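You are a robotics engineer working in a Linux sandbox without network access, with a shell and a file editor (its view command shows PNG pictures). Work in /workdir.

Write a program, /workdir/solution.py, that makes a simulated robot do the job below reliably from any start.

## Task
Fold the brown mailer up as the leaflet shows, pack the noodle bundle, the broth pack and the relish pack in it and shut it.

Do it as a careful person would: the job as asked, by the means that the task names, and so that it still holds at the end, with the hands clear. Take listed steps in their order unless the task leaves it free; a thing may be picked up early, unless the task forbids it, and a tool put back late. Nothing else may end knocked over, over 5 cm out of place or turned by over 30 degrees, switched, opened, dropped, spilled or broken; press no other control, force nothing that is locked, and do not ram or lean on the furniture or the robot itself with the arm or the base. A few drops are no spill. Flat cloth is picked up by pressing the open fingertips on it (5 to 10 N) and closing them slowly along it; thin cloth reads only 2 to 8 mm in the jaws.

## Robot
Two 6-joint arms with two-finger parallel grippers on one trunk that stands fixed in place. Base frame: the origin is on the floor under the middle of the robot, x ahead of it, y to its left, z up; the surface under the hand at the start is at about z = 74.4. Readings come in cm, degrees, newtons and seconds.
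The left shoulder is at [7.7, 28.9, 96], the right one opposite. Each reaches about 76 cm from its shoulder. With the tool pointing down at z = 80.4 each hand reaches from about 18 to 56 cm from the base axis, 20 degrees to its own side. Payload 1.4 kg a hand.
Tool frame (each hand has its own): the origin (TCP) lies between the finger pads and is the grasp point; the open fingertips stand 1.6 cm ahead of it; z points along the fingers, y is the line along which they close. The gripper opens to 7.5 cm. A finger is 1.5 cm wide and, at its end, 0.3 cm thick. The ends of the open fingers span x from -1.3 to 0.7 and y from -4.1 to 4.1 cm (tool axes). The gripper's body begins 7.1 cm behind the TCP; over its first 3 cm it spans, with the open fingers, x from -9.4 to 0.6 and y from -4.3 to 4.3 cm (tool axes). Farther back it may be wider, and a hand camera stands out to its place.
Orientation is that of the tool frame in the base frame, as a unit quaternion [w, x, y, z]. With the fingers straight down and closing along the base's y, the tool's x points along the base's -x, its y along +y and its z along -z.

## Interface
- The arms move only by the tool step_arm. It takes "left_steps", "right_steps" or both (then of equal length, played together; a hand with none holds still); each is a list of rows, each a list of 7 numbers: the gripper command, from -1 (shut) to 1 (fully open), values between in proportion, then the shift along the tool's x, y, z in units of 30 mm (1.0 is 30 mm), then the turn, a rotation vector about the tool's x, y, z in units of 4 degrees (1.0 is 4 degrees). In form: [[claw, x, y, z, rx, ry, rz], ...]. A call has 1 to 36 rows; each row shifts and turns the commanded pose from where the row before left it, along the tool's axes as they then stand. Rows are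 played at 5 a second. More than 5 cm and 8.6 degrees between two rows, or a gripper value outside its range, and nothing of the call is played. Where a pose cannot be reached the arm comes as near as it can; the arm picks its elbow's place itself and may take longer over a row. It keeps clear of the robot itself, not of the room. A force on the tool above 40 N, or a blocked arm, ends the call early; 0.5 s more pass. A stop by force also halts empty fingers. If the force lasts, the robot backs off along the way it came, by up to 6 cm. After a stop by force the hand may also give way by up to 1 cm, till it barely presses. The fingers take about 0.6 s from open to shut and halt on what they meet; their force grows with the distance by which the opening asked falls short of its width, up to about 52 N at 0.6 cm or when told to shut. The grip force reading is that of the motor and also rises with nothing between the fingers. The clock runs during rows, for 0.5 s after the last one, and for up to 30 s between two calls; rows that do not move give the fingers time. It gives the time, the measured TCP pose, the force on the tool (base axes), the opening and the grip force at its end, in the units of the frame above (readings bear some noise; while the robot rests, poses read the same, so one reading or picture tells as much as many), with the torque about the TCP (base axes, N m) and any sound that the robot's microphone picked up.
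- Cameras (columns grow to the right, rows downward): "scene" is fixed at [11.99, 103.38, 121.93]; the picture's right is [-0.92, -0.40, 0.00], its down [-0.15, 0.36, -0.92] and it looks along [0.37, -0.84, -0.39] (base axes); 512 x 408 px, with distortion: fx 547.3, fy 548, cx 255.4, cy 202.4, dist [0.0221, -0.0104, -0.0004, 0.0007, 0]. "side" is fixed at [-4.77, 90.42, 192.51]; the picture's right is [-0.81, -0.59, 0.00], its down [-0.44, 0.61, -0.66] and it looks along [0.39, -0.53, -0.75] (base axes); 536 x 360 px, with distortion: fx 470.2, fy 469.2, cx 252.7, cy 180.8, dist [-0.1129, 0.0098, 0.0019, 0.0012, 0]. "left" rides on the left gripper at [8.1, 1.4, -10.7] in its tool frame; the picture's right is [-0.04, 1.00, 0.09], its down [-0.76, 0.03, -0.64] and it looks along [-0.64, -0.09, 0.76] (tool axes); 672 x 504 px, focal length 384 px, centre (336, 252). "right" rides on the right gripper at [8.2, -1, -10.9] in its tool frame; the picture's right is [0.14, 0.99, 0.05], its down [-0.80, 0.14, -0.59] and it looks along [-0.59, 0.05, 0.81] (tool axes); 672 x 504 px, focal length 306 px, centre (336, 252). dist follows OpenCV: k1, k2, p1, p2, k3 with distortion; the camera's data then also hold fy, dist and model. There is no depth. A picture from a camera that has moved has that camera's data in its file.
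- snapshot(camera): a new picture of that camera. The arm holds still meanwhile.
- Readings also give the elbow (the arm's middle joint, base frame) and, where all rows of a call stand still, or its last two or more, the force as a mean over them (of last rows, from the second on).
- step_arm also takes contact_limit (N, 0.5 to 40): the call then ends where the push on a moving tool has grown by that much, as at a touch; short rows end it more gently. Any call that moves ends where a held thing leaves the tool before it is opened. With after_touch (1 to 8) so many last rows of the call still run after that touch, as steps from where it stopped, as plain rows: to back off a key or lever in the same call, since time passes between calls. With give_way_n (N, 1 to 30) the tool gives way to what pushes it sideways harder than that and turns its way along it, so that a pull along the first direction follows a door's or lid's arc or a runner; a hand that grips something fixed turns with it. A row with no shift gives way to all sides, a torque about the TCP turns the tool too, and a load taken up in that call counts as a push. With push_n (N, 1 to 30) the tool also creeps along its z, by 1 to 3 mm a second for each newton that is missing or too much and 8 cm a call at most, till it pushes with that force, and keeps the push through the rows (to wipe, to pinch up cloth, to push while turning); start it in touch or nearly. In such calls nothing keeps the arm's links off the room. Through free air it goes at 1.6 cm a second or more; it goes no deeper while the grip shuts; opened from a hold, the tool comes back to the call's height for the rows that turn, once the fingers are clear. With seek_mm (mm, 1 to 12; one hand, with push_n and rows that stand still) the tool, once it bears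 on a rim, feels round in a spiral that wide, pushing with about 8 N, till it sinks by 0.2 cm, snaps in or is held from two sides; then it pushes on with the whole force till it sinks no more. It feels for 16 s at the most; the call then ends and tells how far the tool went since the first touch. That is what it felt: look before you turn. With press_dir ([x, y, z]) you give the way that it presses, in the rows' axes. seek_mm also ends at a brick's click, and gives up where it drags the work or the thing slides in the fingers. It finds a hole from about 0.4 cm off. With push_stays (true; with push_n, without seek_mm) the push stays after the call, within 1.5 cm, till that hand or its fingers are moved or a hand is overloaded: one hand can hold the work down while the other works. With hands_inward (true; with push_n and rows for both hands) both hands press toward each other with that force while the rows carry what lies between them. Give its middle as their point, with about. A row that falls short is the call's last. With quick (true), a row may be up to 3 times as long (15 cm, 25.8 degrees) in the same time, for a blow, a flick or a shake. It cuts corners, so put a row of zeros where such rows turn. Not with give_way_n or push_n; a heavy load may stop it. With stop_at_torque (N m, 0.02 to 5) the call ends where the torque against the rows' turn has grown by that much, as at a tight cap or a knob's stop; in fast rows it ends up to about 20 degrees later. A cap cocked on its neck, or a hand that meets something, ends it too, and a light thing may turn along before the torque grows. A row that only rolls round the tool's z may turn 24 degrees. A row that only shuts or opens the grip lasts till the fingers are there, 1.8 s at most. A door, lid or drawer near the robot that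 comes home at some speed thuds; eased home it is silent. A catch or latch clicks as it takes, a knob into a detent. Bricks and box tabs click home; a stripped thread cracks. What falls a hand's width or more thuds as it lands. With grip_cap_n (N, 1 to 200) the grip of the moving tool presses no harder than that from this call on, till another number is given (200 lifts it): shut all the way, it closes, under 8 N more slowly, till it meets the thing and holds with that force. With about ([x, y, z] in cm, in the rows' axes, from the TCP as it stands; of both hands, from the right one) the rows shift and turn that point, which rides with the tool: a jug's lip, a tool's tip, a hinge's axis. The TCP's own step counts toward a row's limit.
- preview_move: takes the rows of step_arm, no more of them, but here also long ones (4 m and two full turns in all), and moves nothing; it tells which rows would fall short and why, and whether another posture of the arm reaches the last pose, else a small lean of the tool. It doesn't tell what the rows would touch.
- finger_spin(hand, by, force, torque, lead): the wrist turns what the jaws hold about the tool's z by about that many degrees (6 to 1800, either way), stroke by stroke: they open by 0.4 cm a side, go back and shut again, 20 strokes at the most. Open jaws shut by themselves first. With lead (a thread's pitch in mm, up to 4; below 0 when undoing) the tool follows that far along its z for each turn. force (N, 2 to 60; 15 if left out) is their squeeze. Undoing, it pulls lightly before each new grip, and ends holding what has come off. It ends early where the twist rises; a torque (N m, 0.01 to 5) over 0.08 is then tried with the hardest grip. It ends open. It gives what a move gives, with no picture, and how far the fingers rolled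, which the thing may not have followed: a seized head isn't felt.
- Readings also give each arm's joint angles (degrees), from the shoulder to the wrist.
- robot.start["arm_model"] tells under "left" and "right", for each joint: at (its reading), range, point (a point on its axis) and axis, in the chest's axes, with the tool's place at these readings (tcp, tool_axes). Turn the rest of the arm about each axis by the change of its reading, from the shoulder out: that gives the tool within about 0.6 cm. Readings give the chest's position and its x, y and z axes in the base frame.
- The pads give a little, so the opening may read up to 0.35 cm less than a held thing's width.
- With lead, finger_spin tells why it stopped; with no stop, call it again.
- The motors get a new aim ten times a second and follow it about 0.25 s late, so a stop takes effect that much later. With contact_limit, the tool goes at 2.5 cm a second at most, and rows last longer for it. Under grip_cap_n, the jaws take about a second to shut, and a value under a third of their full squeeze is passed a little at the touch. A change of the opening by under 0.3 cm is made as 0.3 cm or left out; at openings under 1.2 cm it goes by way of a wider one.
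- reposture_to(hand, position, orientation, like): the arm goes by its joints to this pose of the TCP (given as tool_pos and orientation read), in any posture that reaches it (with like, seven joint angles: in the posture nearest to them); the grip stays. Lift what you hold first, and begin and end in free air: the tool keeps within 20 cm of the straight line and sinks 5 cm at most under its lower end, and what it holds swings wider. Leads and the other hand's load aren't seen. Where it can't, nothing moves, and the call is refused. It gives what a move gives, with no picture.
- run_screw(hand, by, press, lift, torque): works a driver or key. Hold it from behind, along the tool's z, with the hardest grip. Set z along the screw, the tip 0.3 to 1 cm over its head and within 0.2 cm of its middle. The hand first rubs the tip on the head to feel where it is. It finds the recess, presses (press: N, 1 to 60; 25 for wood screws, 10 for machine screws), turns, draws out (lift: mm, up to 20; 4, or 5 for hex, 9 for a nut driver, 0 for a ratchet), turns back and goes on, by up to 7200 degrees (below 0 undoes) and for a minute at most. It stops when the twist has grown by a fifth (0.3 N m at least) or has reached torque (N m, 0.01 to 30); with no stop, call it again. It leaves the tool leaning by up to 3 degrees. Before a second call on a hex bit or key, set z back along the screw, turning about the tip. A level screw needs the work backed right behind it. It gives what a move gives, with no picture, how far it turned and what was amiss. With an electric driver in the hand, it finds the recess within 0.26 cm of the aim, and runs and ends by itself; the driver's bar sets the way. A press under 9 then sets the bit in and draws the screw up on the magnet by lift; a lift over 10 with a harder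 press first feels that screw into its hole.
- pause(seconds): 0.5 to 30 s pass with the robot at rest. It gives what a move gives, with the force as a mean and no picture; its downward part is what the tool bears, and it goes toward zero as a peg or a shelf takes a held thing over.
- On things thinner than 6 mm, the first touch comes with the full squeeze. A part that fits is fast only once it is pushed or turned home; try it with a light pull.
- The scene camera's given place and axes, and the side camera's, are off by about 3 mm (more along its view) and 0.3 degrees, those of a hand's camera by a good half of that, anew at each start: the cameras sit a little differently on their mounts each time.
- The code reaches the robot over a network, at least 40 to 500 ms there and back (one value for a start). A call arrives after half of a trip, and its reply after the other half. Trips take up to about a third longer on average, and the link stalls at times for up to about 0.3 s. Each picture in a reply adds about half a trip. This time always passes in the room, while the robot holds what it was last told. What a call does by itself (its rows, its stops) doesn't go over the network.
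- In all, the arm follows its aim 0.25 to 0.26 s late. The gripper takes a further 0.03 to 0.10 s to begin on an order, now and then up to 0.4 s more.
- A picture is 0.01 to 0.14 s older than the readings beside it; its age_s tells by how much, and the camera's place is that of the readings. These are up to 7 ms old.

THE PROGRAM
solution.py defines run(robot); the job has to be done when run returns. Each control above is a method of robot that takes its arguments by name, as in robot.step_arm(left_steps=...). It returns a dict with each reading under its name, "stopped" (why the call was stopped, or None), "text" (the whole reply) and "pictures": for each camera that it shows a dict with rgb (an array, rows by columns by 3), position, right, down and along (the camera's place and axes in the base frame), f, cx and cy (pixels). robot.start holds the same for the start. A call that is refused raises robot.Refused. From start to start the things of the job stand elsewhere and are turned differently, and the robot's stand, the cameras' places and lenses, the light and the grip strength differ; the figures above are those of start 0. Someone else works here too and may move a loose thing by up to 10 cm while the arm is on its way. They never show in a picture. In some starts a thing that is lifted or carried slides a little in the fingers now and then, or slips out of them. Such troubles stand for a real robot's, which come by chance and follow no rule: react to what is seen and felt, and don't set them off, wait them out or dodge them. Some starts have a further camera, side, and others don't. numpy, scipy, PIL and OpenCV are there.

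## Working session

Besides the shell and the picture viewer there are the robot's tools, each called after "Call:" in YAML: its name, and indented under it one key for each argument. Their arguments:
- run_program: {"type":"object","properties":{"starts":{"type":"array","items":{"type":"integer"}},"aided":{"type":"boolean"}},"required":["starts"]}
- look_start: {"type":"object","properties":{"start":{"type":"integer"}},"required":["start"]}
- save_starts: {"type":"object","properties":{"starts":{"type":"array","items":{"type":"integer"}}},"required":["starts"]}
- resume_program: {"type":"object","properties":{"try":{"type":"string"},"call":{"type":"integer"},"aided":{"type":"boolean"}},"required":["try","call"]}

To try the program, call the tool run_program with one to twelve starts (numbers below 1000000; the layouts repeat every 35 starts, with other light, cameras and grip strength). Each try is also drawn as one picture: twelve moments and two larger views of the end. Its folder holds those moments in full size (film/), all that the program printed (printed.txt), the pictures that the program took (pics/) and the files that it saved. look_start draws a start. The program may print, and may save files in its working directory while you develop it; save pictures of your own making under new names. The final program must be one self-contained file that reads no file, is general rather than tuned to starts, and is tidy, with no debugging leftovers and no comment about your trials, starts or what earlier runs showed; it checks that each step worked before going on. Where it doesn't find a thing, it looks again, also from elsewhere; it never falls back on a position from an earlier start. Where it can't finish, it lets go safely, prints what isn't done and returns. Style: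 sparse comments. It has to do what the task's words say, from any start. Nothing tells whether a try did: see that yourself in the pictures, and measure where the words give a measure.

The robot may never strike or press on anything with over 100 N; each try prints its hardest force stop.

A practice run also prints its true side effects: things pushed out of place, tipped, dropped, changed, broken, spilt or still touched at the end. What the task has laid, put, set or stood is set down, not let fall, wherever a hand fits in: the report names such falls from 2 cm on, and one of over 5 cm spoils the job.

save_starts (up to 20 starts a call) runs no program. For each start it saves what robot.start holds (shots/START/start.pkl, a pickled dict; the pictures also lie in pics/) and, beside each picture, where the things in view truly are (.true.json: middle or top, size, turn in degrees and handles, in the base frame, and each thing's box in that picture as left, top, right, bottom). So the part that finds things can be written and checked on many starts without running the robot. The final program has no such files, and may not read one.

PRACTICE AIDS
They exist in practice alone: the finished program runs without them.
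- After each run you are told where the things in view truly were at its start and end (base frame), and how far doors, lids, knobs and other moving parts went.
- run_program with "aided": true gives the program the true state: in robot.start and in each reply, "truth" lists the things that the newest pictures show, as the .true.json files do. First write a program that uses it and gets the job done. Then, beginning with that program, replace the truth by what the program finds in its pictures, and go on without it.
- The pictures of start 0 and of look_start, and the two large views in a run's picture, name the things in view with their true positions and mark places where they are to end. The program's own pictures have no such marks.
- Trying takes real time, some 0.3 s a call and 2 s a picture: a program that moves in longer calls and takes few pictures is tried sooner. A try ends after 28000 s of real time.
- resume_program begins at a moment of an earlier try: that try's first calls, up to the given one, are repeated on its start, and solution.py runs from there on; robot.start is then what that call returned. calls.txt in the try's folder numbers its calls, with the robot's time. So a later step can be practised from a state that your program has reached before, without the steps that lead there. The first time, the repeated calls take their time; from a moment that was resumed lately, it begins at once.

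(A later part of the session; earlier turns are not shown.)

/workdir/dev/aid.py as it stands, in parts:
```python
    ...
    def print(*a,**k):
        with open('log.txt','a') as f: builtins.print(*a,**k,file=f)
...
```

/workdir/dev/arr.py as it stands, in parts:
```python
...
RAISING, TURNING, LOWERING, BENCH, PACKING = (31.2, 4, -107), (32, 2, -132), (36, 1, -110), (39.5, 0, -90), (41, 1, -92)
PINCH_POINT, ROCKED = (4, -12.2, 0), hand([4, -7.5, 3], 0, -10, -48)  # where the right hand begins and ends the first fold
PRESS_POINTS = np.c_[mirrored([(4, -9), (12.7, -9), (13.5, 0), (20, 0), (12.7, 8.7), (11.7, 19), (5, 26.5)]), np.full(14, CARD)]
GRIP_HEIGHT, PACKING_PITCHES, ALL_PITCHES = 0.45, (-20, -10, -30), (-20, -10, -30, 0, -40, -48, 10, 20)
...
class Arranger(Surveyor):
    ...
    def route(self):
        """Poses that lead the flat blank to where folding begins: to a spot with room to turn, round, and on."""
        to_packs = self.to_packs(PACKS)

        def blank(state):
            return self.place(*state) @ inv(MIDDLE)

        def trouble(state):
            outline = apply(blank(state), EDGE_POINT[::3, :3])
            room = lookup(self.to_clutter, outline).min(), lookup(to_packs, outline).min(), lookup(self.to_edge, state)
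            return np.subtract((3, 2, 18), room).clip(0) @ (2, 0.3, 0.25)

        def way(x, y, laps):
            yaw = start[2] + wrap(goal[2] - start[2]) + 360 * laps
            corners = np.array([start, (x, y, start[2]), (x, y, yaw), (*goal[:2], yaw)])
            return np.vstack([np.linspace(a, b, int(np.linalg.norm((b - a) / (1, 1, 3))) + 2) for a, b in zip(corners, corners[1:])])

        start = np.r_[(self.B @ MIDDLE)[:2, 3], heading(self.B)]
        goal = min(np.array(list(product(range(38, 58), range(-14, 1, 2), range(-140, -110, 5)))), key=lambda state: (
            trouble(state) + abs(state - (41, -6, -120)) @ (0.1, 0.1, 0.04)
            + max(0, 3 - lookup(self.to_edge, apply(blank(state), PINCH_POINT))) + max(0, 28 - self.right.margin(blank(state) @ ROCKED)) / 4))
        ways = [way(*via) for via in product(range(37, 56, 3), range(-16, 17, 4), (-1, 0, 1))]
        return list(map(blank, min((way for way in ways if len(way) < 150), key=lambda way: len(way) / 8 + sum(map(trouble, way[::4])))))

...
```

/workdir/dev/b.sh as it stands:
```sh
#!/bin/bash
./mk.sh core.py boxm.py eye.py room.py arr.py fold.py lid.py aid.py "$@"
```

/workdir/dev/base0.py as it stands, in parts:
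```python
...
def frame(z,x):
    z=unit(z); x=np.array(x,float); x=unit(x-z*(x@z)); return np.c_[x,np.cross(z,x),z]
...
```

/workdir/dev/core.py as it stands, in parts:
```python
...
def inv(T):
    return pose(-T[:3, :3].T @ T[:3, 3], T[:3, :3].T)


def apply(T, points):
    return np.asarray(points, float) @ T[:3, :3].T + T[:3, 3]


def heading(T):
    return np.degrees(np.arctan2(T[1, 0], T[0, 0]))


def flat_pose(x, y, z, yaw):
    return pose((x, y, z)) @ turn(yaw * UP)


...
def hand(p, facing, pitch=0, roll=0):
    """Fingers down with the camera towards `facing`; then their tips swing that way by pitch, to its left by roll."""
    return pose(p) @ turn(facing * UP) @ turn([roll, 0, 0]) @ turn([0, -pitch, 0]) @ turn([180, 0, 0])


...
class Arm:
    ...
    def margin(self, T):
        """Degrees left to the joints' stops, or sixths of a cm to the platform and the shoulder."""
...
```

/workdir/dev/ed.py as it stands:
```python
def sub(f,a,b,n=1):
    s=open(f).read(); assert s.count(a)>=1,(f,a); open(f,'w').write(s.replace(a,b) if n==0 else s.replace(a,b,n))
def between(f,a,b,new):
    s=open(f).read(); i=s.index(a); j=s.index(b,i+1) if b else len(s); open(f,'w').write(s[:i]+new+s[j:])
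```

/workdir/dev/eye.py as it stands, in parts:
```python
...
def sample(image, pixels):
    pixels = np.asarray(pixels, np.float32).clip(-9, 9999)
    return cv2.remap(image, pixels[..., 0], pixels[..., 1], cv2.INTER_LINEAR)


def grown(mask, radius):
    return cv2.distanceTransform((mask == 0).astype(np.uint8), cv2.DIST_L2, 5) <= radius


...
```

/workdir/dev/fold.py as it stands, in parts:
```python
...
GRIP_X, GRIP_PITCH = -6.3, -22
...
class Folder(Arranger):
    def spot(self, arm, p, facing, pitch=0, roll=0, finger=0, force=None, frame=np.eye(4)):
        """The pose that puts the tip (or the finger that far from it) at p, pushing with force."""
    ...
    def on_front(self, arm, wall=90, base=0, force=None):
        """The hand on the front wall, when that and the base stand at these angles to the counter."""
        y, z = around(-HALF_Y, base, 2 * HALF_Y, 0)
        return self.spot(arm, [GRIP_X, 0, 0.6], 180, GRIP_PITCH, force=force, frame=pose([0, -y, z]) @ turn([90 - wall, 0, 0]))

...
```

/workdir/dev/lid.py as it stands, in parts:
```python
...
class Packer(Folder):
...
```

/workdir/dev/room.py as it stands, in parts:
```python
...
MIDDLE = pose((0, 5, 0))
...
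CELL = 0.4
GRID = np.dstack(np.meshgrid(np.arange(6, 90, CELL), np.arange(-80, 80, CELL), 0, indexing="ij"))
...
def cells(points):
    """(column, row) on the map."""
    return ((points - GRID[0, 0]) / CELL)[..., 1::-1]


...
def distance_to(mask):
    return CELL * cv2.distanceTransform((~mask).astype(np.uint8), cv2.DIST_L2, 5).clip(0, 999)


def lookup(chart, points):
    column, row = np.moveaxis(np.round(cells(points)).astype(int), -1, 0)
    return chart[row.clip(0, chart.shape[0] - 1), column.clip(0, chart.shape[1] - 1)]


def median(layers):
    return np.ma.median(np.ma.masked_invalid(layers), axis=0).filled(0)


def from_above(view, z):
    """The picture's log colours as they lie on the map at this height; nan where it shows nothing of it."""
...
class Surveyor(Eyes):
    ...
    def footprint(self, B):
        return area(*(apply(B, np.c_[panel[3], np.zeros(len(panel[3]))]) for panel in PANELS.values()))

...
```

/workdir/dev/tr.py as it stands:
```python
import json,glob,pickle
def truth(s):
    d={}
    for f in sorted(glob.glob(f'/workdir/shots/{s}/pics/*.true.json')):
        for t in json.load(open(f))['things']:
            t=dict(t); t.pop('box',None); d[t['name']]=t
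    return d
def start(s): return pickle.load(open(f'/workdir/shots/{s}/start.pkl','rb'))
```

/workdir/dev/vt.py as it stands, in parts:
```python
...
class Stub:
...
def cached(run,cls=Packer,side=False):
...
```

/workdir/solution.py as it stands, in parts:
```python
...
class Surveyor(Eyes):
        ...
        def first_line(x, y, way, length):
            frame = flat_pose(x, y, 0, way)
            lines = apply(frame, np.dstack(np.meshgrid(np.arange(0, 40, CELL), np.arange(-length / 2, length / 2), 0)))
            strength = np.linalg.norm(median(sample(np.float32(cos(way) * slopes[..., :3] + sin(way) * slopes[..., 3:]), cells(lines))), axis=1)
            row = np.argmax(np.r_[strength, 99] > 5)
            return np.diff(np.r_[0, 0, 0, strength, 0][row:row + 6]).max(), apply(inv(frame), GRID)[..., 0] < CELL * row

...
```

```bash
cd /workdir/dev && cat lid.py aid.py t3.py; cat l.sh d.sh f.sh ed.py mk.sh
```

```text
# ---------------------------------------------------------------- packing and shutting

class Packer(Folder):
    def pack(self, name):
        arm, pitch = self.pick(name, PACKING_PITCHES)
        z = CARD + list(PACKS).index(name) * PACK_HEIGHT + GRIP_HEIGHT

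        def over(z, x=0.0, y=0.0, roll=-11):
            return self.spot(arm, [x, y, z], 180, pitch, roll)

        self.swing(arm, over(10, -20, -5, -14))
        self.move(arm, over(10, -3, -4, -14), over(8), over(z + 1.2))
        self.settle(arm, over(z + 1.2), 0.25, 1)
        self.move(arm, pose(-1.5 * UP) @ arm.aim, speed=0.7)
        note(self, 'down', arm)
        self.release(arm, arm.width + 0.8)
        self.move(arm, over(z + 1), over(8), over(10, -3, -4, -14), over(10, -20, -5, -14))
        self.look()

    def by_wing(self, arm, x, y=0.0, finger=0.0, force=None, s=4.7):
        lid = panel_frames(np.eye(4), {"back": 90, "lid": self.folds["lid"]})["lid"]
        return self.spot(arm, apply(lid, [-x, LID_Y + s, y]), 180, np.interp(x, [9, 14], [-68, -58]), 0, finger, force)

    def take_lid(self, arm):
        self.move(arm, self.by_wing(arm, 17, s=7.5), self.by_wing(arm, 7.4, s=7.5), opening=4)
        self.grip(arm, 0)
        self.move(arm, self.by_wing(arm, 7.4, force=-6 * UP, s=7.5))
        self.look({"lid": 0})

    def fold_wing(self, arm):
        """The front finger pushes the wing round; then the jaws clamp it flat against the lid."""
        holder = self.other(arm)
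        held = holder.aim

        def pressing(a):
            x, y = around(WING_X, min(a, 135), 3.8, np.interp(a, [20, 90], [0.5, 0.1]))
            y = min(y, np.interp(a, [135, 180], [y, 0.3]) if a > 135 else y)
            opening = max(0, y + np.interp(a, [-20, 40, 100, 135], [1.3, 2, 2, 0.3]))
            force = np.interp(a, [0, 100, 140, 180], [0, 4, 4, 1]) * np.array([sin(a), -cos(min(a, 100)), 0])
            T = self.by_wing(arm, x, y, -opening / 2, force)
            brace = holder.loaded(held, -0.7 * self.B[:3, :3] @ (force * [arm.side, 1, 1]))
            return (arm.joints_for(T), opening), (holder.joints_for(brace), 0)

        self.move(arm, self.by_wing(arm, 17, -1.8), arm.true_pose(pressing(-20)[0][0]), opening=0)
        for part in (-20, 45), (45, 95), (95, 135), (135, 180):
            self.play(dict(zip((arm, holder), zip(*map(pressing, np.linspace(*part, 8))))))
            note(self, 'pressing', arm)
        self.grip(arm, 0)
        self.move(arm, self.by_wing(arm, 6.8, force=-6 * UP))
        note(self, 'clamped', arm)
        self.folds[f"{arm.name} wing"] = 172
        self.leave_lid(holder)

    def leave_lid(self, arm):
        self.release(arm, 3)
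        self.folds[f"{arm.name} wing"] *= 0.6
        self.move(arm, self.by_wing(arm, 9, 1), self.by_wing(arm, 17), opening=5)
        self.look({name: self.folds[name] for name in ("lid", "left wing", "right wing")})

    def on_tuck(self, x, lid, tuck, r):
        """The point on the outside of the tuck flap, or of the lid if r is negative, that far from their crease."""
        frame = panel_frames(np.eye(4), {"back": 90, "lid": lid, "tuck": tuck})["tuck" if r > 0 else "lid"]
        return apply(frame, [x, TUCK_Y + r, 0])

    def fold_tuck(self, arm):
        """Bends the flap over in the jaws; the other hand presses it on and grips it together with the lid."""
        taker = self.other(arm)

        def holding(a, lid=0, r=3.3, down=0):
            return self.spot(arm, self.on_tuck(-6, lid, a - lid, r), 180, -42, -min(a, 78), CARD / 2, -down * UP)

        def pressing(tuck, down, opening=6.2, roll=0):
            T = self.spot(taker, self.on_tuck(-2, self.folds["lid"], tuck, 3.7), 180, -42, roll, -opening / 2, -down * UP)
            return taker.joints_for(T), opening

        self.swing(arm, self.spot(arm, [-15, -2, 26], 180, -42), 4)
        self.move(arm, holding(0, r=7.3), holding(0))
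        self.grip(arm, 0)
        self.move(arm, *[holding(a, -7, down=9) for a in np.linspace(0, 78, 13)])
        self.look({"lid": -5, "tuck": 85})
        self.swing(taker, self.spot(taker, [-15, 0, 24], 180, -42), 6.2)
        self.move(taker, pose(3 * UP) @ taker.true_pose(pressing(78, 0)[0]))
        self.stages(taker, pressing, (74, 0), (88, 6))
        self.release(arm, 3)
        self.move(arm, holding(82, r=9), self.spot(arm, [-18, -2, 19], 180, -45, -35))
        note(self, 'left', taker)
        self.stages(taker, pressing, (88, 6, 6.2, 0), (114, 8, 6.2, 6), (114, 7, 3.2, 6), grip_cap_n=5)
        self.grip(taker, taker.width, 10)
        note(self, 'astride', taker)

    def lower_lid(self, arm):
        """Swings the lid down till the flap's edge is behind the front wall; the other hand presses it home."""
        presser, hinge = self.other(arm), np.array([0, HALF_Y, HEIGHT + CARD / 2])
        _, y, z = self.where(arm, arm.width / 2) - hinge
        first, radius, held = np.degrees(np.arctan2(CARD / 2 - y, z)), np.hypot(y, z), inv(self.B) @ arm.now

        def swung(lid):
            force = self.B[:3, :3] @ apply(turn([lid, 0, 0]), [0, -np.interp(lid, [30, 66], [0.5, 2.5]), np.interp(lid, [30, 55], [-6, -4])])
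            return arm.loaded(self.B @ turn([lid - first, 0, 0], hinge) @ held, force)

        def pressing(lid, down=0):
            return self.spot(presser, self.on_tuck(-5, lid, 0, -5.5) + 0.4 * UP, 180, -42, force=-down * UP)

        for part in (first, 25), (25, 50), (50, 60), (60, 68):
            self.move(arm, *map(swung, np.linspace(*part, 7)))
            note(self, 'lid', arm)
        _, y, z = self.where(arm, arm.width / 2) - hinge
        self.B = self.B @ pose([0, y + np.sqrt(max(0, radius ** 2 - z ** 2)), 0])
        self.hop(presser, pressing(50), 0, 17)
        self.move(presser, pressing(62), pressing(70, 4), speed=1)
        note(self, 'pressing', presser)
        self.release(arm, arm.width + 1.2)
        self.move(arm, arm.now, self.B @ pose([-arm.side * 2, -2, 1.5]) @ inv(self.B) @ arm.now,
                  self.spot(arm, [-16, -8, 14], 180, -42, -30))
        note(self, 'gone', presser)
        self.move(presser, pressing(80, 7), pressing(92, 16), speed=1)
        note(self, 'home', presser)
        self.rise(presser, 6)
        self.look({"lid": 90, "tuck": 90})

    def wings(self, arm):
        other = self.other(arm)
        self.take_lid(arm)
        self.fold_wing(other)
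        self.fold_wing(arm)
        self.leave_lid(arm)

    def shut(self, arm):
        self.wings(arm)
        self.tuck_in(arm)

    def tuck_in(self, arm):
        self.fold_tuck(arm)
        self.lower_lid(self.other(arm))

import pickle, sys, os
sys.path.insert(0,'/workdir/dev')
np.set_printoptions(precision=2,suppress=True,linewidth=200)
SHORT={'front wall':'F','back wall':'B','left front ear':'LFe','right front ear':'RFe','left back ear':'LBe','right back ear':'RBe','left outer wall':'Lo','left wall top':'Lt','left inner wall':'Li','right outer wall':'Ro','right wall top':'Rt','right inner wall':'Ri','lid':'lid','tuck flap':'tuck','left lid wing':'Lw','right lid wing':'Rw'}
def tdict(r): return {t['name']:t for t in r.get('truth',[])}
def tangles(r):
    d=tdict(r); A={v:d['brown mailer '+k]['now'] for k,v in SHORT.items() if 'brown mailer '+k in d}
    for k in ('left back ear','right back ear'):
        if d.get("brown mailer front wall",{}).get("now",90)>45 and "B" not in A and 'brown mailer '+k in d and 'brown mailer' in d and d['brown mailer']['tilt']<2:
            a=np.array(d['brown mailer '+k]['axis']); a=a*np.sign(a[2]); y=d['brown mailer']['yaw']; A['B']=np.degrees(np.arctan2(a[2],a[1]*cos(y)-a[0]*sin(y)))
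    return A
def tbox(r):
    d=tdict(r); m=d['brown mailer']; yaw=m['yaw']; c=np.array(m['centre'],float)
    A=[0j];B=[complex(*c[:2])]
    for k,v in {'left outer wall':-10.33,'right outer wall':10.33,'front wall':-5.9j,'back wall':5.93j}.items():
        if 'brown mailer '+k in d: A.append(v);B.append(complex(*d['brown mailer '+k]['pivot'][:2]))
    A=np.array(A);B=np.array(B)
    if len(A)>3:
        yaw+=np.clip(wrap(np.degrees(np.angle(((B-B.mean())*np.conj(A-A.mean())).sum()))-yaw),-.5,.5)
    if not m['tilt']: c[2]=(c[2]+sum(m['foot_top_z']))/3
    return flat_pose(c[0],c[1],c[2]-.15,yaw)
KNOWN=('clock','left_','right_','chest','left joints allow','right joints allow')
SAID={}
def note(m,tag,*arms,B=None):
    r=m.reply; s=f"{tag} t{r['clock']:.0f}"
    if 'truth' in r and 'brown mailer' in tdict(r):
        b=tdict(r)['brown mailer']; s+=f" box{b['centre']}{b['yaw']:.0f}/{b['tilt']} ".replace(', ',',')+' '.join(f'{k}{v:.0f}' for k,v in tangles(r).items() if abs(v-SAID.get(k,0))>=.8 and not SAID.update({k:v}))
        if B is None: B=m.B if b['tilt']>8 else tbox(r)
    for a in arms:
        s+=f" |{a.name[0]} {(inv(B)@a.now)[:3,3].round(1)} F{(B[:3,:3].T@a.force).round().astype(int)}"+(f" w{a.width:.2f}/{r[a.name+'_grasp_force']:.0f}" if a.width-a.opening>.1 else '')
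    extra=[l for l in r['text'].split('\n') if not l.startswith(KNOWN)]
    print(' '.join(s.split()),*sorted(m.__dict__.pop('touched',[])))
    if 'touch' in r: m.robot.shot(tag)
_take=Motion.take
def take(self,r):
    _take(self,r); self.touched=self.__dict__.get('touched',set())|set(r.get('touch',[]))
    extra=[l for l in r['text'].split('\n') if not l.startswith(KNOWN)]
    self.touched|={'!'+e.replace('ARMS CLOSE ','').split(' at ')[0].replace(' ','_') for e in extra if e[:4] in ('ARMS','PLAT')}; extra=[e for e in extra if e[:4] not in ('ARMS','PLAT')]
    if extra or r['stopped']: print('  !!',round(r['clock']),*extra)
    if 'sim' not in sys.modules and hasattr(self.left,'q_aim'):
        with open('state.pkl','ab') as f: pickle.dump((skey(r),{a.name:dict(q_aim=a.q_aim,opening=a.opening,errors=a.errors) for a in self.arms},{k:v for k,v in r.items() if k!='pictures'},getattr(self,'kept',None)),f)
Motion.take=take
def skey(r): return tuple(r['left_tool_pos'])+tuple(r['right_tool_pos'])+(r['clock'],)
def states(path):
    with open(path,'rb') as f:
        while f.peek(1): yield pickle.load(f)
def resume(robot,name,cls=Motion):
    m=cls(robot); k=np.array(skey(robot.start)); s=min(states(f'/workdir/runs/{name}/state.pkl'),key=lambda s:np.abs(k-s[0]).sum()); print('resumed',np.abs(k-s[0]).sum())
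    for a in m.arms: a.__dict__.update(s[1][a.name])
    m.kept=s[3]
    return m
def begin(robot,s=0,cls=Motion):
    m=cls(robot); C=pickle.load(open('/workdir/dev/cal.pkl','rb'))
    for a in m.arms: a.errors[:]=C[s,a.name]
    m.play({a:m.sweep(a,hand([32,30*a.side,90],180),0) for a in m.arms})
    return m
def easy(a,p):
    d=p-a.root; r=np.hypot(*d[:2]); return hand(p,np.degrees(np.arctan2(d[1],d[0]))+180,-np.clip((r-25)*1.2,0,45))
def twist(m,B2):
    B=tbox(m.reply); M=blend(B,B2,.5); P={a:apply(inv(M),apply(M,[0,1,0])+[0,11*a.side,0]) for a in m.arms}
    g=lambda a,B,z: easy(a,apply(B,P[a]+[0,0,z]))
    m.play({a:m.sweep(a,g(a,B,4),0) for a in m.arms})
    m.play({a:m.line(a,[g(a,B,.3),a.loaded(g(a,B,.3),-5*UP)],1) for a in m.arms})
    m.play({a:[(a.joints_for(a.loaded(g(a,blend(B,B2,t),.3),-5*UP)),0) for t in np.linspace(0,1,20)] for a in m.arms})
    m.play({a:m.line(a,[g(a,B2,4)],1) for a in m.arms}); note(m,'turned')
    m.play({a:m.sweep(a,hand([32,30*a.side,90],180),0) for a in m.arms})
if 'sim' not in sys.modules:
    import builtins
    def print(*a,**k):
        with open('log.txt','a') as f: builtins.print(*a,**k,file=f)
def _take_front(self,arm):
    self.swing(arm,pose(9*UP)@self.on_front(arm),4); self.move(arm,self.on_front(arm)); self.grip(arm,0)
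Folder.tf=_take_front

_init=View.__init__
def _vinit(self,camera,picture,arms):
    _init(self,camera,picture,arms)
    with open('views.pkl','ab') as f: pickle.dump((camera.name,{**picture,'rgb':cv2.imencode('.png',picture['rgb'])[1]},[(a.reading,a.q,a.width) for a in arms],dict(META)),f)
META={}
View.__init__=_vinit
TN={'front':'front wall','back':'back wall','lid':'lid','tuck':'tuck flap'}
for s_ in ('left ','right '): TN.update({s_+'front ear':s_+'front ear',s_+'back ear':s_+'back ear',s_+'wing':s_+'lid wing',s_+'outer':s_+'outer wall',s_+'top':s_+'wall top',s_+'inner':s_+'inner wall'})
SH={k:SHORT[v] for k,v in TN.items()}
Folder.tw=lambda self,arm,*p: self.tow(arm,self.place(*p))
def tfolds(r):
    A=tangles(r); return {k:A[v] for k,v in SH.items() if v in A}
KEEP=('B','folds','packs','to_edge','to_clutter','off','stack')
def keep(m):
    with open('kept.pkl','ab') as f: pickle.dump((m.reply['clock'],{k:getattr(m,k) for k in KEEP if hasattr(m,k) and (k[:3]!='to_' or not META.get('n'))},{n:(c.errors,c.card,c.counter) for n,c in m.cameras.items()}),f)
_real=Eyes.look
def _look(self,worked=(),*a,**k):
    tag=sys._getframe(1).f_code.co_name; r=self.reply; ok='brown mailer' in tdict(r)
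    T,F=(self.off@tbox(r),tfolds(r)) if ok else (None,{})
    META.update(tag=tag,n=META.get('n',0)+1,B=self.B,folds={**self.folds,**dict(worked)},loose=list(worked),T=T,F=F,pack=None)
    out=_real(self,worked,*a,**k); s=''
    if ok:
        D=inv(T)@self.B; bad={n:self.folds[n]-F[n] for n in worked if n in F and abs(self.folds[n]-F[n])>5}
        s=' e(%.1f,%.1f,%.0f)'%(*D[:2,3],heading(D))+''.join(f' d{SH[n]}{v:.0f}' for n,v in bad.items())
        if OVERRIDE:
            if np.any(np.greater(gap(T,self.B),(.7,3))): self.B=flat_pose(*T[:2,3],self.B[2,3],heading(T)); s+=' OVERRIDE'
            self.folds.update({n:F[n] for n in bad})
    note(self,'*'+tag+s); keep(self); return out
Eyes.look=_look
_pm=Arranger.pack_moved
def _pack_moved(self,name,*a,**k):
    t=[t for n,t in tdict(self.reply).items() if n.startswith(name)]
    META.update(tag='pack',n=META.get('n',0)+1,pack=name,T=t and t[0],B=self.B)
    out=_pm(self,name,*a,**k); P=self.packs[name]; keep(self)
    print('*'+name,out,P[:2,3].round(1),round(heading(P)),*([t[0]['centre'][:2],t[0]['yaw'],t[0]['tilt']] if t else []),'%.2f'%self.last[0]); return out
Arranger.pack_moved=_pack_moved
def run(robot):
    global OVERRIDE
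    cfg=open('/workdir/dev/cfg.txt').read().split('\n'); OVERRIDE='override' in cfg[2:]
    if robot.start['clock']>1:
        import glob
        k=np.array(skey(robot.start)); name=min(cfg[0].split(),key=lambda n:min(np.abs(k-s[0]).sum() for s in states(f'/workdir/runs/{n}/state.pkl')))
        m=resume(robot,name,Packer)
        for t,K,C in states(f'/workdir/runs/{name}/kept.pkl'):
            if t<=robot.start['clock']+.01:
                m.__dict__.update(K)
                for n,c in m.cameras.items(): c.errors[:],c.card,c.counter=C[n]; c.errors=c.arm.errors if c.arm else c.errors
    else:
        m=Packer(robot); m.survey(); m.off=m.B@inv(tbox(m.reply)) if 'brown mailer' in tdict(m.reply) else np.eye(4)
        note(m,'surveyed %s %.1f'%((m.B-inv(m.off)@m.B)[:3,3].round(1),heading(m.off)))
    keep(m)
    try:
        for s in cfg[1].split(): eval('m.'+s+('' if ')' in s else '()'),{**globals(),**dict(m=m,L=m.left,R=m.right)})
    except Failed as e: note(m,'FAILED '+str(e))
    except Exception:
        import traceback; print(traceback.format_exc()[-900:])
#!/bin/bash
# l.sh [run] [tail n] [width]
r=${1:-$(ls /workdir/runs | tail -1 | cut -c1-3)}
for d in /workdir/runs/${r}*; do echo "== $(basename $d)"; sed -E 's/,7[2-5]\.[0-9]\]/]/; s/\[ +/[/g; s/  +/ /g' $d/log.txt | tail -n ${2:-500} | cut -c1-${3:-170}; done
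#!/bin/bash
# d.sh "stages" "extra Sim args"
./mk.sh core.py boxm.py eye.py room.py arr.py fold.py lid.py aid.py t1.py
ST="$1" python3 -c "
from sim import *
W=dict(front=87,back=87,lid=0); E={**W,**{s+e+' ear':86 for s in ('left ','right ') for e in ('front','back')}}; S={**E,**{s+e:(90,52) if ' ' not in e else 90 for s in ('left ','right ') for e in ('outer','top','inner','front ear','back ear')},'front':89,'back':(89,70)}
K={**{n:89.3 for n in E},'lid':0,**{s+e:a for s in ('left ','right ') for e,a in (('outer',89.6),('top',81),('inner',98))}}; IT={'noodle':((28.2,-20.1),(13.8,4.5,1.7),-70),'broth':((52,48.5),(11,4.8,1.6),17),'relish':((38.9,-39.1),(7,4.2,1.5),-151)}
IN={n:((40,3,0,z),v[1],-91) for (n,v),z in zip(IT.items(),(.31,2.02,3.63))}
Sim.views=${VW:-[(-.5,-1,.7)]}
go(Sim(**{**dict(box=(37.5,10,74.4,-90),errors=cal(7)),**dict($2)}),sel=slice(${SL:-None}),cols=${CO:-5})" | cut -c1-${WD:-200} | sed -E 's/,7[345]\.[0-9]\]/]/'
#!/bin/bash
sed -E 's/\|[lr] \[[^]]*\] F\[[^]]*\]//g; s/,7[345]\.[0-9]\]/]/' | cut -c1-${1:-130}
def sub(f,a,b,n=1):
    s=open(f).read(); assert s.count(a)>=1,(f,a); open(f,'w').write(s.replace(a,b) if n==0 else s.replace(a,b,n))
def between(f,a,b,new):
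    s=open(f).read(); i=s.index(a); j=s.index(b,i+1) if b else len(s); open(f,'w').write(s[:i]+new+s[j:])
#!/bin/bash
cd /workdir/dev; cat "$@" > ../solution.py
```

```bash
cd /workdir/dev && cat ch.py plan.py py; ls /workdir/runs | tail -32; ls maps; cat t1.py | head -40
```

```text
from vt import *
import warnings,os; warnings.simplefilter('ignore')
T=[]
for run in sys.argv[1:]:
    m,V=cached(run); t=time.time(); m.chart(V); t=time.time()-t; tr=truth(int(run.split('start')[1])%35); s=''
    pickle.dump({k:getattr(m,k) for k in ('B','packs','to_edge','to_clutter')},open(f'maps/{run}.pkl','wb'))
    for n in PACKS:
        P=m.find_pack(V,n); k=[v for k,v in tr.items() if k.startswith(n)]
        s+=f' {n[0]} {m.last[0]:.2f} '+(f"{(P[:2,3]-k[0]['centre'][:2]).round(1)} {(heading(P)-k[0]['yaw']+90)%180-90:.0f}" if k and P is not None else '?')
    print(run,'%.1fs'%t,s)
    im=np.nan_to_num(np.exp(np.nanmedian([from_above(v,m.B[2,3]) for v in V[3::2]],0))).clip(0,255).astype('u1')
    for mask,c in (m.to_edge>0,(255,0,0)),(m.to_clutter==0,(0,0,255)),(m.to_packs(PACKS)<.1,(0,255,0)): cv2.drawContours(im,cv2.findContours(mask.astype('u1'),0,1)[0],-1,c)
    T.append(im[::-1,::-1])
sheet(T,min(4,len(T)))
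# plan.py runs...: dry plan of arrange() on surveyed maps (kinematic only)
from vt import *
import os
def note(*a): pass
def mapped(run):
    p=f'/workdir/dev/maps/{run}.pkl'; os.makedirs('maps',exist_ok=True)
    if not os.path.exists(p):
        m,V=cached(run); m.chart(V); pickle.dump({k:getattr(m,k) for k in ('B','packs','to_edge','to_clutter')},open(p,'wb'))
    return pickle.load(open(p,'rb'))
class P(Packer):
    def play(s,tracks,**o):
        for a,t in tracks.items():
            if t: a.q=a.q_aim=t[-1][0]; a.opening=t[-1][1]; a.width=max(4,a.opening)
    def allowed(s,*a): return True
    def resync(s,a): a.synced=True
    def look(s,tag=''):
        if sys._getframe(1).f_code.co_name=='slide_blank': s.log.append('S(%.0f,%.0f,%.0f)'%(*s.B[:2,3],heading(s.B))); s.outl((255,255,0))
    def outl(s,c): cv2.drawContours(s.im,cv2.findContours(s.footprint(s.B).astype('u1'),0,1)[0],-1,c)
    def pack_moved(s,*a): return False
    def drag(s,n): Packer.drag(s,n); P=s.packs[n]; s.packs[n]=pose(7*unit([40-P[0,3],(30*np.sign(P[1,3])-P[1,3])/2,0]))@P; s.log.append('drag '+n)
    def shelve(s,n,w):
        Packer.shelve(s,n,w); s.log.append(n[0]+'(%.0f,%.0f)'%tuple(s.packs[n][:2,3])); s.im[s.to_packs([n])==0]=(0,255,0); s.im[(w>0)&(w<.5)]=(0,255,255)
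if __name__=='__main__':
    out=[]
    for run in sys.argv[1:]:
        m=P(Stub(start(0))); m.__dict__.update(mapped(run)); m.log=[]; t=time.time()
        m.im=np.dstack([90*(m.to_edge==0)+100*m.footprint(m.B),70*m.footprint(m.B),150*(m.to_clutter==0)]).astype('u1'); m.im[m.to_packs(PACKS)==0]=255
        try: m.park(*m.arms); m.arrange()
        except Failed as e: m.log.append(str(e))
        print(run,round(time.time()-t),*m.log); im=m.im[::-1,::-1].copy(); cv2.putText(im,run,(3,14),0,.5,(255,255,255)); out.append(im)
    sheet(out,min(4,len(out)) if len(out)!=6 else 3)
#!/bin/bash
cd /workdir/dev; PYTHONPATH=/workdir/dev:$PYTHONPATH python3 "$@"
042_start7
043_start7
044_start7
045_start7
046_start7
047_start7
048_start7
049_start7
050_start18
050_start32
050_start4
050_start7
051_start10
051_start18
051_start28
051_start32
051_start33
051_start7
052_start18
052_start28
052_start7
053_start18
053_start28
053_start7
054_start23
054_start28
054_start3
054_start32
055_start7
056_start23
056_start3
056_start32
051_start10.pkl
051_start33.pkl
053_start18.pkl
053_start7.pkl
054_start23.pkl
054_start28.pkl
054_start3.pkl
054_start32.pkl
056_start23.pkl
TN={'front':'front wall','back':'back wall','lid':'lid','tuck':'tuck flap'}
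for s_ in ('left ','right '): TN.update({s_+'front ear':s_+'front ear',s_+'back ear':s_+'back ear',s_+'wing':s_+'lid wing',s_+'outer':s_+'outer wall',s_+'top':s_+'wall top',s_+'inner':s_+'inner wall'})
Folder.tw=lambda self,arm,*p: self.tow(arm,self.place(*p))
def _look(self,worked=()):
    tag=sys._getframe(1).f_code.co_name; self.folds.update(worked)
    self.B=tbox(self.reply); note(self,tag); d=tdict(self.reply)
    self.folds={**self.__dict__.get('folds',{'back':69}),**{n:d['brown mailer '+t]['now'] for n,t in TN.items() if 'brown mailer '+t in d}}; self.folds['back']=tangles(self.reply).get('B',self.folds['back'])
    self.packs={**self.__dict__.get('packs',{'noodle':flat_pose(28.2,-20.1,74.85,-70),'broth':flat_pose(52,48.5,74.85,17),'relish':flat_pose(38.9,-39.1,74.85,-151)}),**{n.split()[0]:flat_pose(*t['centre'][:2],t['centre'][2]-t['size'][2]/2,t['yaw']) for n,t in d.items() if n.split()[0] in PACKS}}
    if tag=='pack': print('  ',*[f"{n} {(inv(self.B)@P)[:3,3].round(1)} {heading(inv(self.B)@P):.0f}" for n,P in self.packs.items()])
Folder.look=_look
Folder.pack_moved=lambda *a: False
def run(robot):
    cfg=open('/workdir/dev/cfg.txt').read().split('\n') if 'sim' not in sys.modules else ['7',os.environ['ST']]
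    m=resume(robot,cfg[0],Packer) if '_' in cfg[0] else begin(robot,int(cfg[0]),Packer); m.look()
    try:
        for s in cfg[1].split(): eval('m.'+s+('' if ')' in s else '()'),{**globals(),**dict(m=m,L=m.left,R=m.right)})
    except Failed as e: print('FAILED',e)
```

```bash
cd /workdir/dev && cat > e1.py <<'EOF'
from vt import *
import warnings; warnings.simplefilter('ignore')
for run in sys.argv[1:]:
    m,V=cached(run)
    slopes = median([np.dstack([cv2.Sobel(top, -1, *way, ksize=5) for way in ((0, 1), (1, 0))]) for top in (from_above(view, m.B[2, 3]) for view in V)])
    slopes[grown(m.footprint(m.B), 2 / CELL)] = np.nan
    def strengths(frame,length,pc):
        lines = apply(frame, np.dstack(np.meshgrid(np.arange(0, 40, CELL), np.arange(-length / 2, length / 2), 0)))
        across = np.float32(frame[0, 0] * slopes[..., :3] + frame[1, 0] * slopes[..., 3:])
        s=sample(across, cells(lines)); md=median(s); n=np.linalg.norm(md,axis=1)
        return np.nan_to_num(np.nanpercentile((s*md).sum(2)/(n+1e-6),pc,axis=0)),np.isfinite(s[...,0]).sum(0)
    out=run
    for (x,y,way,length) in (40,0,180,100),(55,40,90,44),(55,-40,270,44):
      out+=' |'
      for pc in 50,30:
        fr=[flat_pose(x,y,0,way+s) for s in range(-15,16)]
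        S=np.array([np.r_[strengths(f,length,pc)[0],7] for f in fr]); th=6 if pc==50 else 4
        first=np.argmax(S.max(0)>th); b=S[:,first:first+10].max(1).argmax()
        out+=f' [{first*CELL:.0f} s{b-15} pk{S[:,first:first+10].max():.0f} pre{S[:,:max(1,first-5)].max():.1f}]'
    print(out)
EOF
./py e1.py 051_start10 051_start33 053_start18 053_start7 054_start23 054_start28 053_start28 051_start28 054_start3 054_start32 056_start23
```

```text
051_start10 | [14 s-5 pk14 pre2.7] [14 s-5 pk8 pre1.2] | [17 s-4 pk14 pre0.9] [17 s-3 pk7 pre0.4] | [26 s-6 pk57 pre2.5] [26 s-5 pk52 pre1.6]
051_start33 | [11 s-3 pk34 pre1.8] [11 s-3 pk31 pre1.3] | [13 s-2 pk37 pre1.3] [13 s-2 pk27 pre0.4] | [29 s-4 pk41 pre1.4] [29 s-4 pk38 pre1.0]
053_start18 | [16 s4 pk44 pre1.8] [16 s4 pk28 pre1.3] | [32 s4 pk28 pre0.9] [32 s5 pk25 pre0.3] | [10 s4 pk63 pre0.6] [10 s4 pk56 pre0.4]
053_start7 | [17 s-2 pk24 pre3.4] [18 s-2 pk11 pre2.2] | [25 s0 pk27 pre1.5] [25 s0 pk21 pre0.8] | [17 s-4 pk50 pre1.8] [18 s-3 pk44 pre0.6]
054_start23 | [19 s-4 pk22 pre2.8] [19 s-4 pk17 pre1.6] | [18 s-4 pk42 pre0.9] [18 s-4 pk38 pre0.4] | [24 s-4 pk50 pre1.8] [24 s-5 pk29 pre1.4]
054_start28 | [10 s-10 pk9 pre5.7] [14 s-15 pk5 pre3.4] | [24 s0 pk19 pre1.3] [24 s-1 pk13 pre0.6] | [18 s0 pk53 pre0.8] [18 s-2 pk47 pre0.5]
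053_start28 | [10 s-11 pk8 pre5.3] [14 s-15 pk4 pre2.8] | [24 s0 pk21 pre1.0] [24 s0 pk12 pre0.4] | [18 s-1 pk51 pre0.8] [18 s-2 pk48 pre0.5]
051_start28 | [9 s-11 pk7 pre4.5] [14 s-15 pk5 pre2.8] | [24 s0 pk19 pre1.3] [24 s-1 pk11 pre0.4] | [18 s0 pk52 pre0.8] [18 s-2 pk47 pre0.5]
054_start3 | [9 s4 pk64 pre4.5] [12 s4 pk49 pre3.8] | [30 s4 pk39 pre1.0] [30 s4 pk34 pre0.4] | [13 s5 pk40 pre0.6] [13 s5 pk36 pre0.5]
054_start32 | [20 s0 pk32 pre5.9] [21 s-1 pk12 pre3.7] | [14 s-5 pk16 pre1.2] [14 s-5 pk12 pre0.4] | [30 s-5 pk29 pre1.8] [29 s-5 pk27 pre1.5]
056_start23 | [19 s-4 pk22 pre2.9] [19 s-4 pk16 pre1.5] | [18 s-4 pk44 pre0.8] [18 s-4 pk37 pre0.3] | [24 s-4 pk50 pre1.8] [24 s-5 pk29 pre1.5]
```

```bash
cd /workdir/dev && python3 - <<'EOF'
from ed import *
between('room.py','        def up_to_first_line','        self.to_edge = distance_to(~counter)','''        def first_line(x, y, way, length, slants):
            """Its slant, and the places on this side of it."""
            frames = [flat_pose(x, y, 0, way + slant) for slant in slants]
            strength = np.array([strengths(frame, length) for frame in frames])
            first = np.argmax(strength.max(0) > 6)
            best = strength[:, first:first + 10].max(1).argmax()
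            return slants[best], apply(inv(frames[best]), GRID)[..., 0] < CELL * np.argmax(strength[best] > 6)

        (a, left), (b, right) = (first_line(55, 40 * side, 90 * side, 44, range(-15, 16)) for side in (1, -1))
        counter = left & right & first_line(40, 0, 180, 100, (a + b) / 2 + np.arange(-2, 3))[1]
''')
EOF
./b.sh t3.py; ./py ch.py 051_start10 051_start33 053_start18 053_start7 054_start23 054_start28 054_start3 054_start32
```

```text
051_start10 3.1s  n 0.92 [ 0.  -0.2] 0 b 0.95 [-0.2  0.1] -1 r 0.98 [0.1 0.1] -1
051_start33 3.0s  n 0.93 [0.1 0. ] -0 b 0.99 [-0.3 -0. ] -0 r 0.90 [-1.   0.1] -2
053_start18 2.8s  n 0.91 [ 0.7 -0.2] -0 b 1.00 [ 0.3 -0.5] 0 r 0.96 [ 0.1 -0.4] 0
053_start7 2.9s  n 0.91 [ 0.2 -0.2] 1 b 1.00 [0.2 0.1] 0 r 0.99 [ 0. -0.] -0
054_start23 2.9s  n 0.86 [ 0.3 -0.5] 0 b 0.92 [ 0.3 -0.1] -1 r 0.84 [ 0.2 -0.2] -1
054_start28 2.9s  n 0.95 [-0.1  0.3] -0 b 0.91 [-0.7 -0. ] -0 r 0.82 [-0.5  0.3] 1
054_start3 3.1s  n 0.63 [ 0.7 -0.2] -0 b 0.99 [ 0.1 -0. ] 0 r 0.98 [ 0.4 -0.1] 2
054_start32 3.2s  n 0.71 [ 0.  -0.3] -1 b 0.90 [-0.5 -0.3] -0 r 0.96 [-0.3 -0.4] -1
```

View /tmp/a.png

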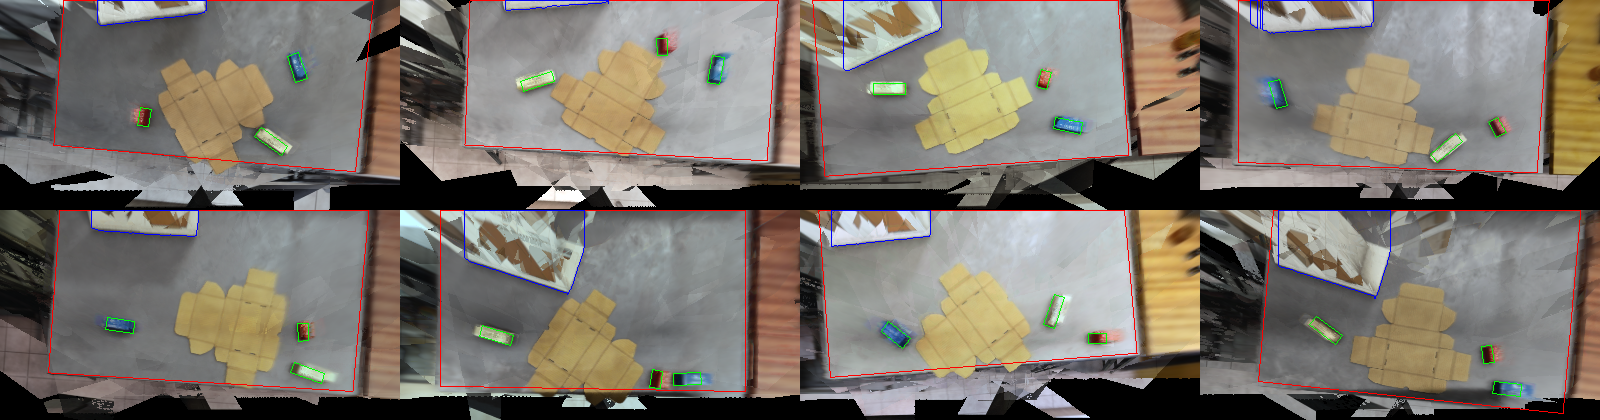

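```bash
cd /workdir/dev && python3 - <<'EOF'
from ed import *
sub('arr.py','''PINCH_POINT, ROCKED = (4, -12.2, 0), hand([4, -7.5, 3], 0, -10, -48)  # where the right hand begins and ends the first fold
''','''# Where the right hand begins the first fold, how far it rocks, and how it then spans the wall
PINCH_POINT, ROCKED, SPANNING = (4, -12.2, 0), hand([4, -7.5, 3], 0, -10, -48), hand([6.3, -9.3, 0.5], 0, -22)
''')
between('arr.py','        start = np.r_[(self.B @ MIDDLE)','        ways = [way','''        def strain(B):
            room = lookup(self.to_edge, apply(B, PINCH_POINT)), self.right.margin(B @ ROCKED), self.right.margin(B @ SPANNING)
            return np.subtract((3, 28, 15), room).clip(0) @ (1, 0.25, 0.4)

        start = np.r_[(self.B @ MIDDLE)[:2, 3], heading(self.B)]
        goal = min(np.array(list(product(range(38, 58), range(-18, 1, 2), range(-140, -110, 5)))),
                   key=lambda state: trouble(state) + strain(blank(state)) + abs(state - (41, -6, -120)) @ (0.1, 0.1, 0.04))
''')
EOF
./b.sh t3.py; cat > e2.py <<'EOF'
from vt import *
m=Packer(Stub(start(0))); 
for b in (36.3,-3.5,-116),(36.7,-3.5,-120),(38,-3.5,-120),(36,-10,-125),(36,-10,-135),(38,-6,-125):
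    m.B=flat_pose(b[0],b[1],74.3,b[2]); a=m.right
    print(b,[round(a.margin(m.spot(a,[GRIP_X,-5.5,.5+z],180,GRIP_PITCH,0,3.75))) for z in (-1.5,0,2,5)],round(a.margin(m.B@SPANNING)),round(a.margin(m.B@ROCKED)),round(a.margin(m.on_front(a))))
EOF
./py e2.py; ./py plan.py 051_start10 051_start33 053_start18 053_start7 054_start23 054_start28 054_start3 054_start32
```

```text
(36.3, -3.5, -116) [6, 6, 6, 12] 6 28 24
(36.7, -3.5, -120) [3, 3, 3, 10] 3 32 20
(38, -3.5, -120) [11, 11, 11, 16] 10 29 28
(36, -10, -125) [-7, -7, -7, 4] -8 36 9
(36, -10, -135) [-14, -14, -14, 3] -14 40 -3
(38, -6, -125) [5, 5, 5, 11] 4 34 21
051_start10 4 r(43,44) n(35,-46) S(42,-3,-130)
051_start33 3 r(48,-44) S(44,-5,-130)
053_start18 5 b(40,-44) r(52,-43) S(41,-2,-125)
053_start7 5 r(39,-44) n(30,-48) S(40,-3,-125)
054_start23 6 b(44,45) n(29,-46) S(38,-9,-78) S(40,-3,-125)
054_start28 7 b(29,-46) r(23,-52) n(40,46) S(34,-4,-149) S(39,0,-120)
054_start3 8 b(41,45) r(40,-44) n(52,-43) S(44,4,-28) S(41,0,-94) S(43,-3,-130)
054_start32 6 drag broth b(30,-47) r(43,-44) n(42,46) S(37,-4,-115)
```

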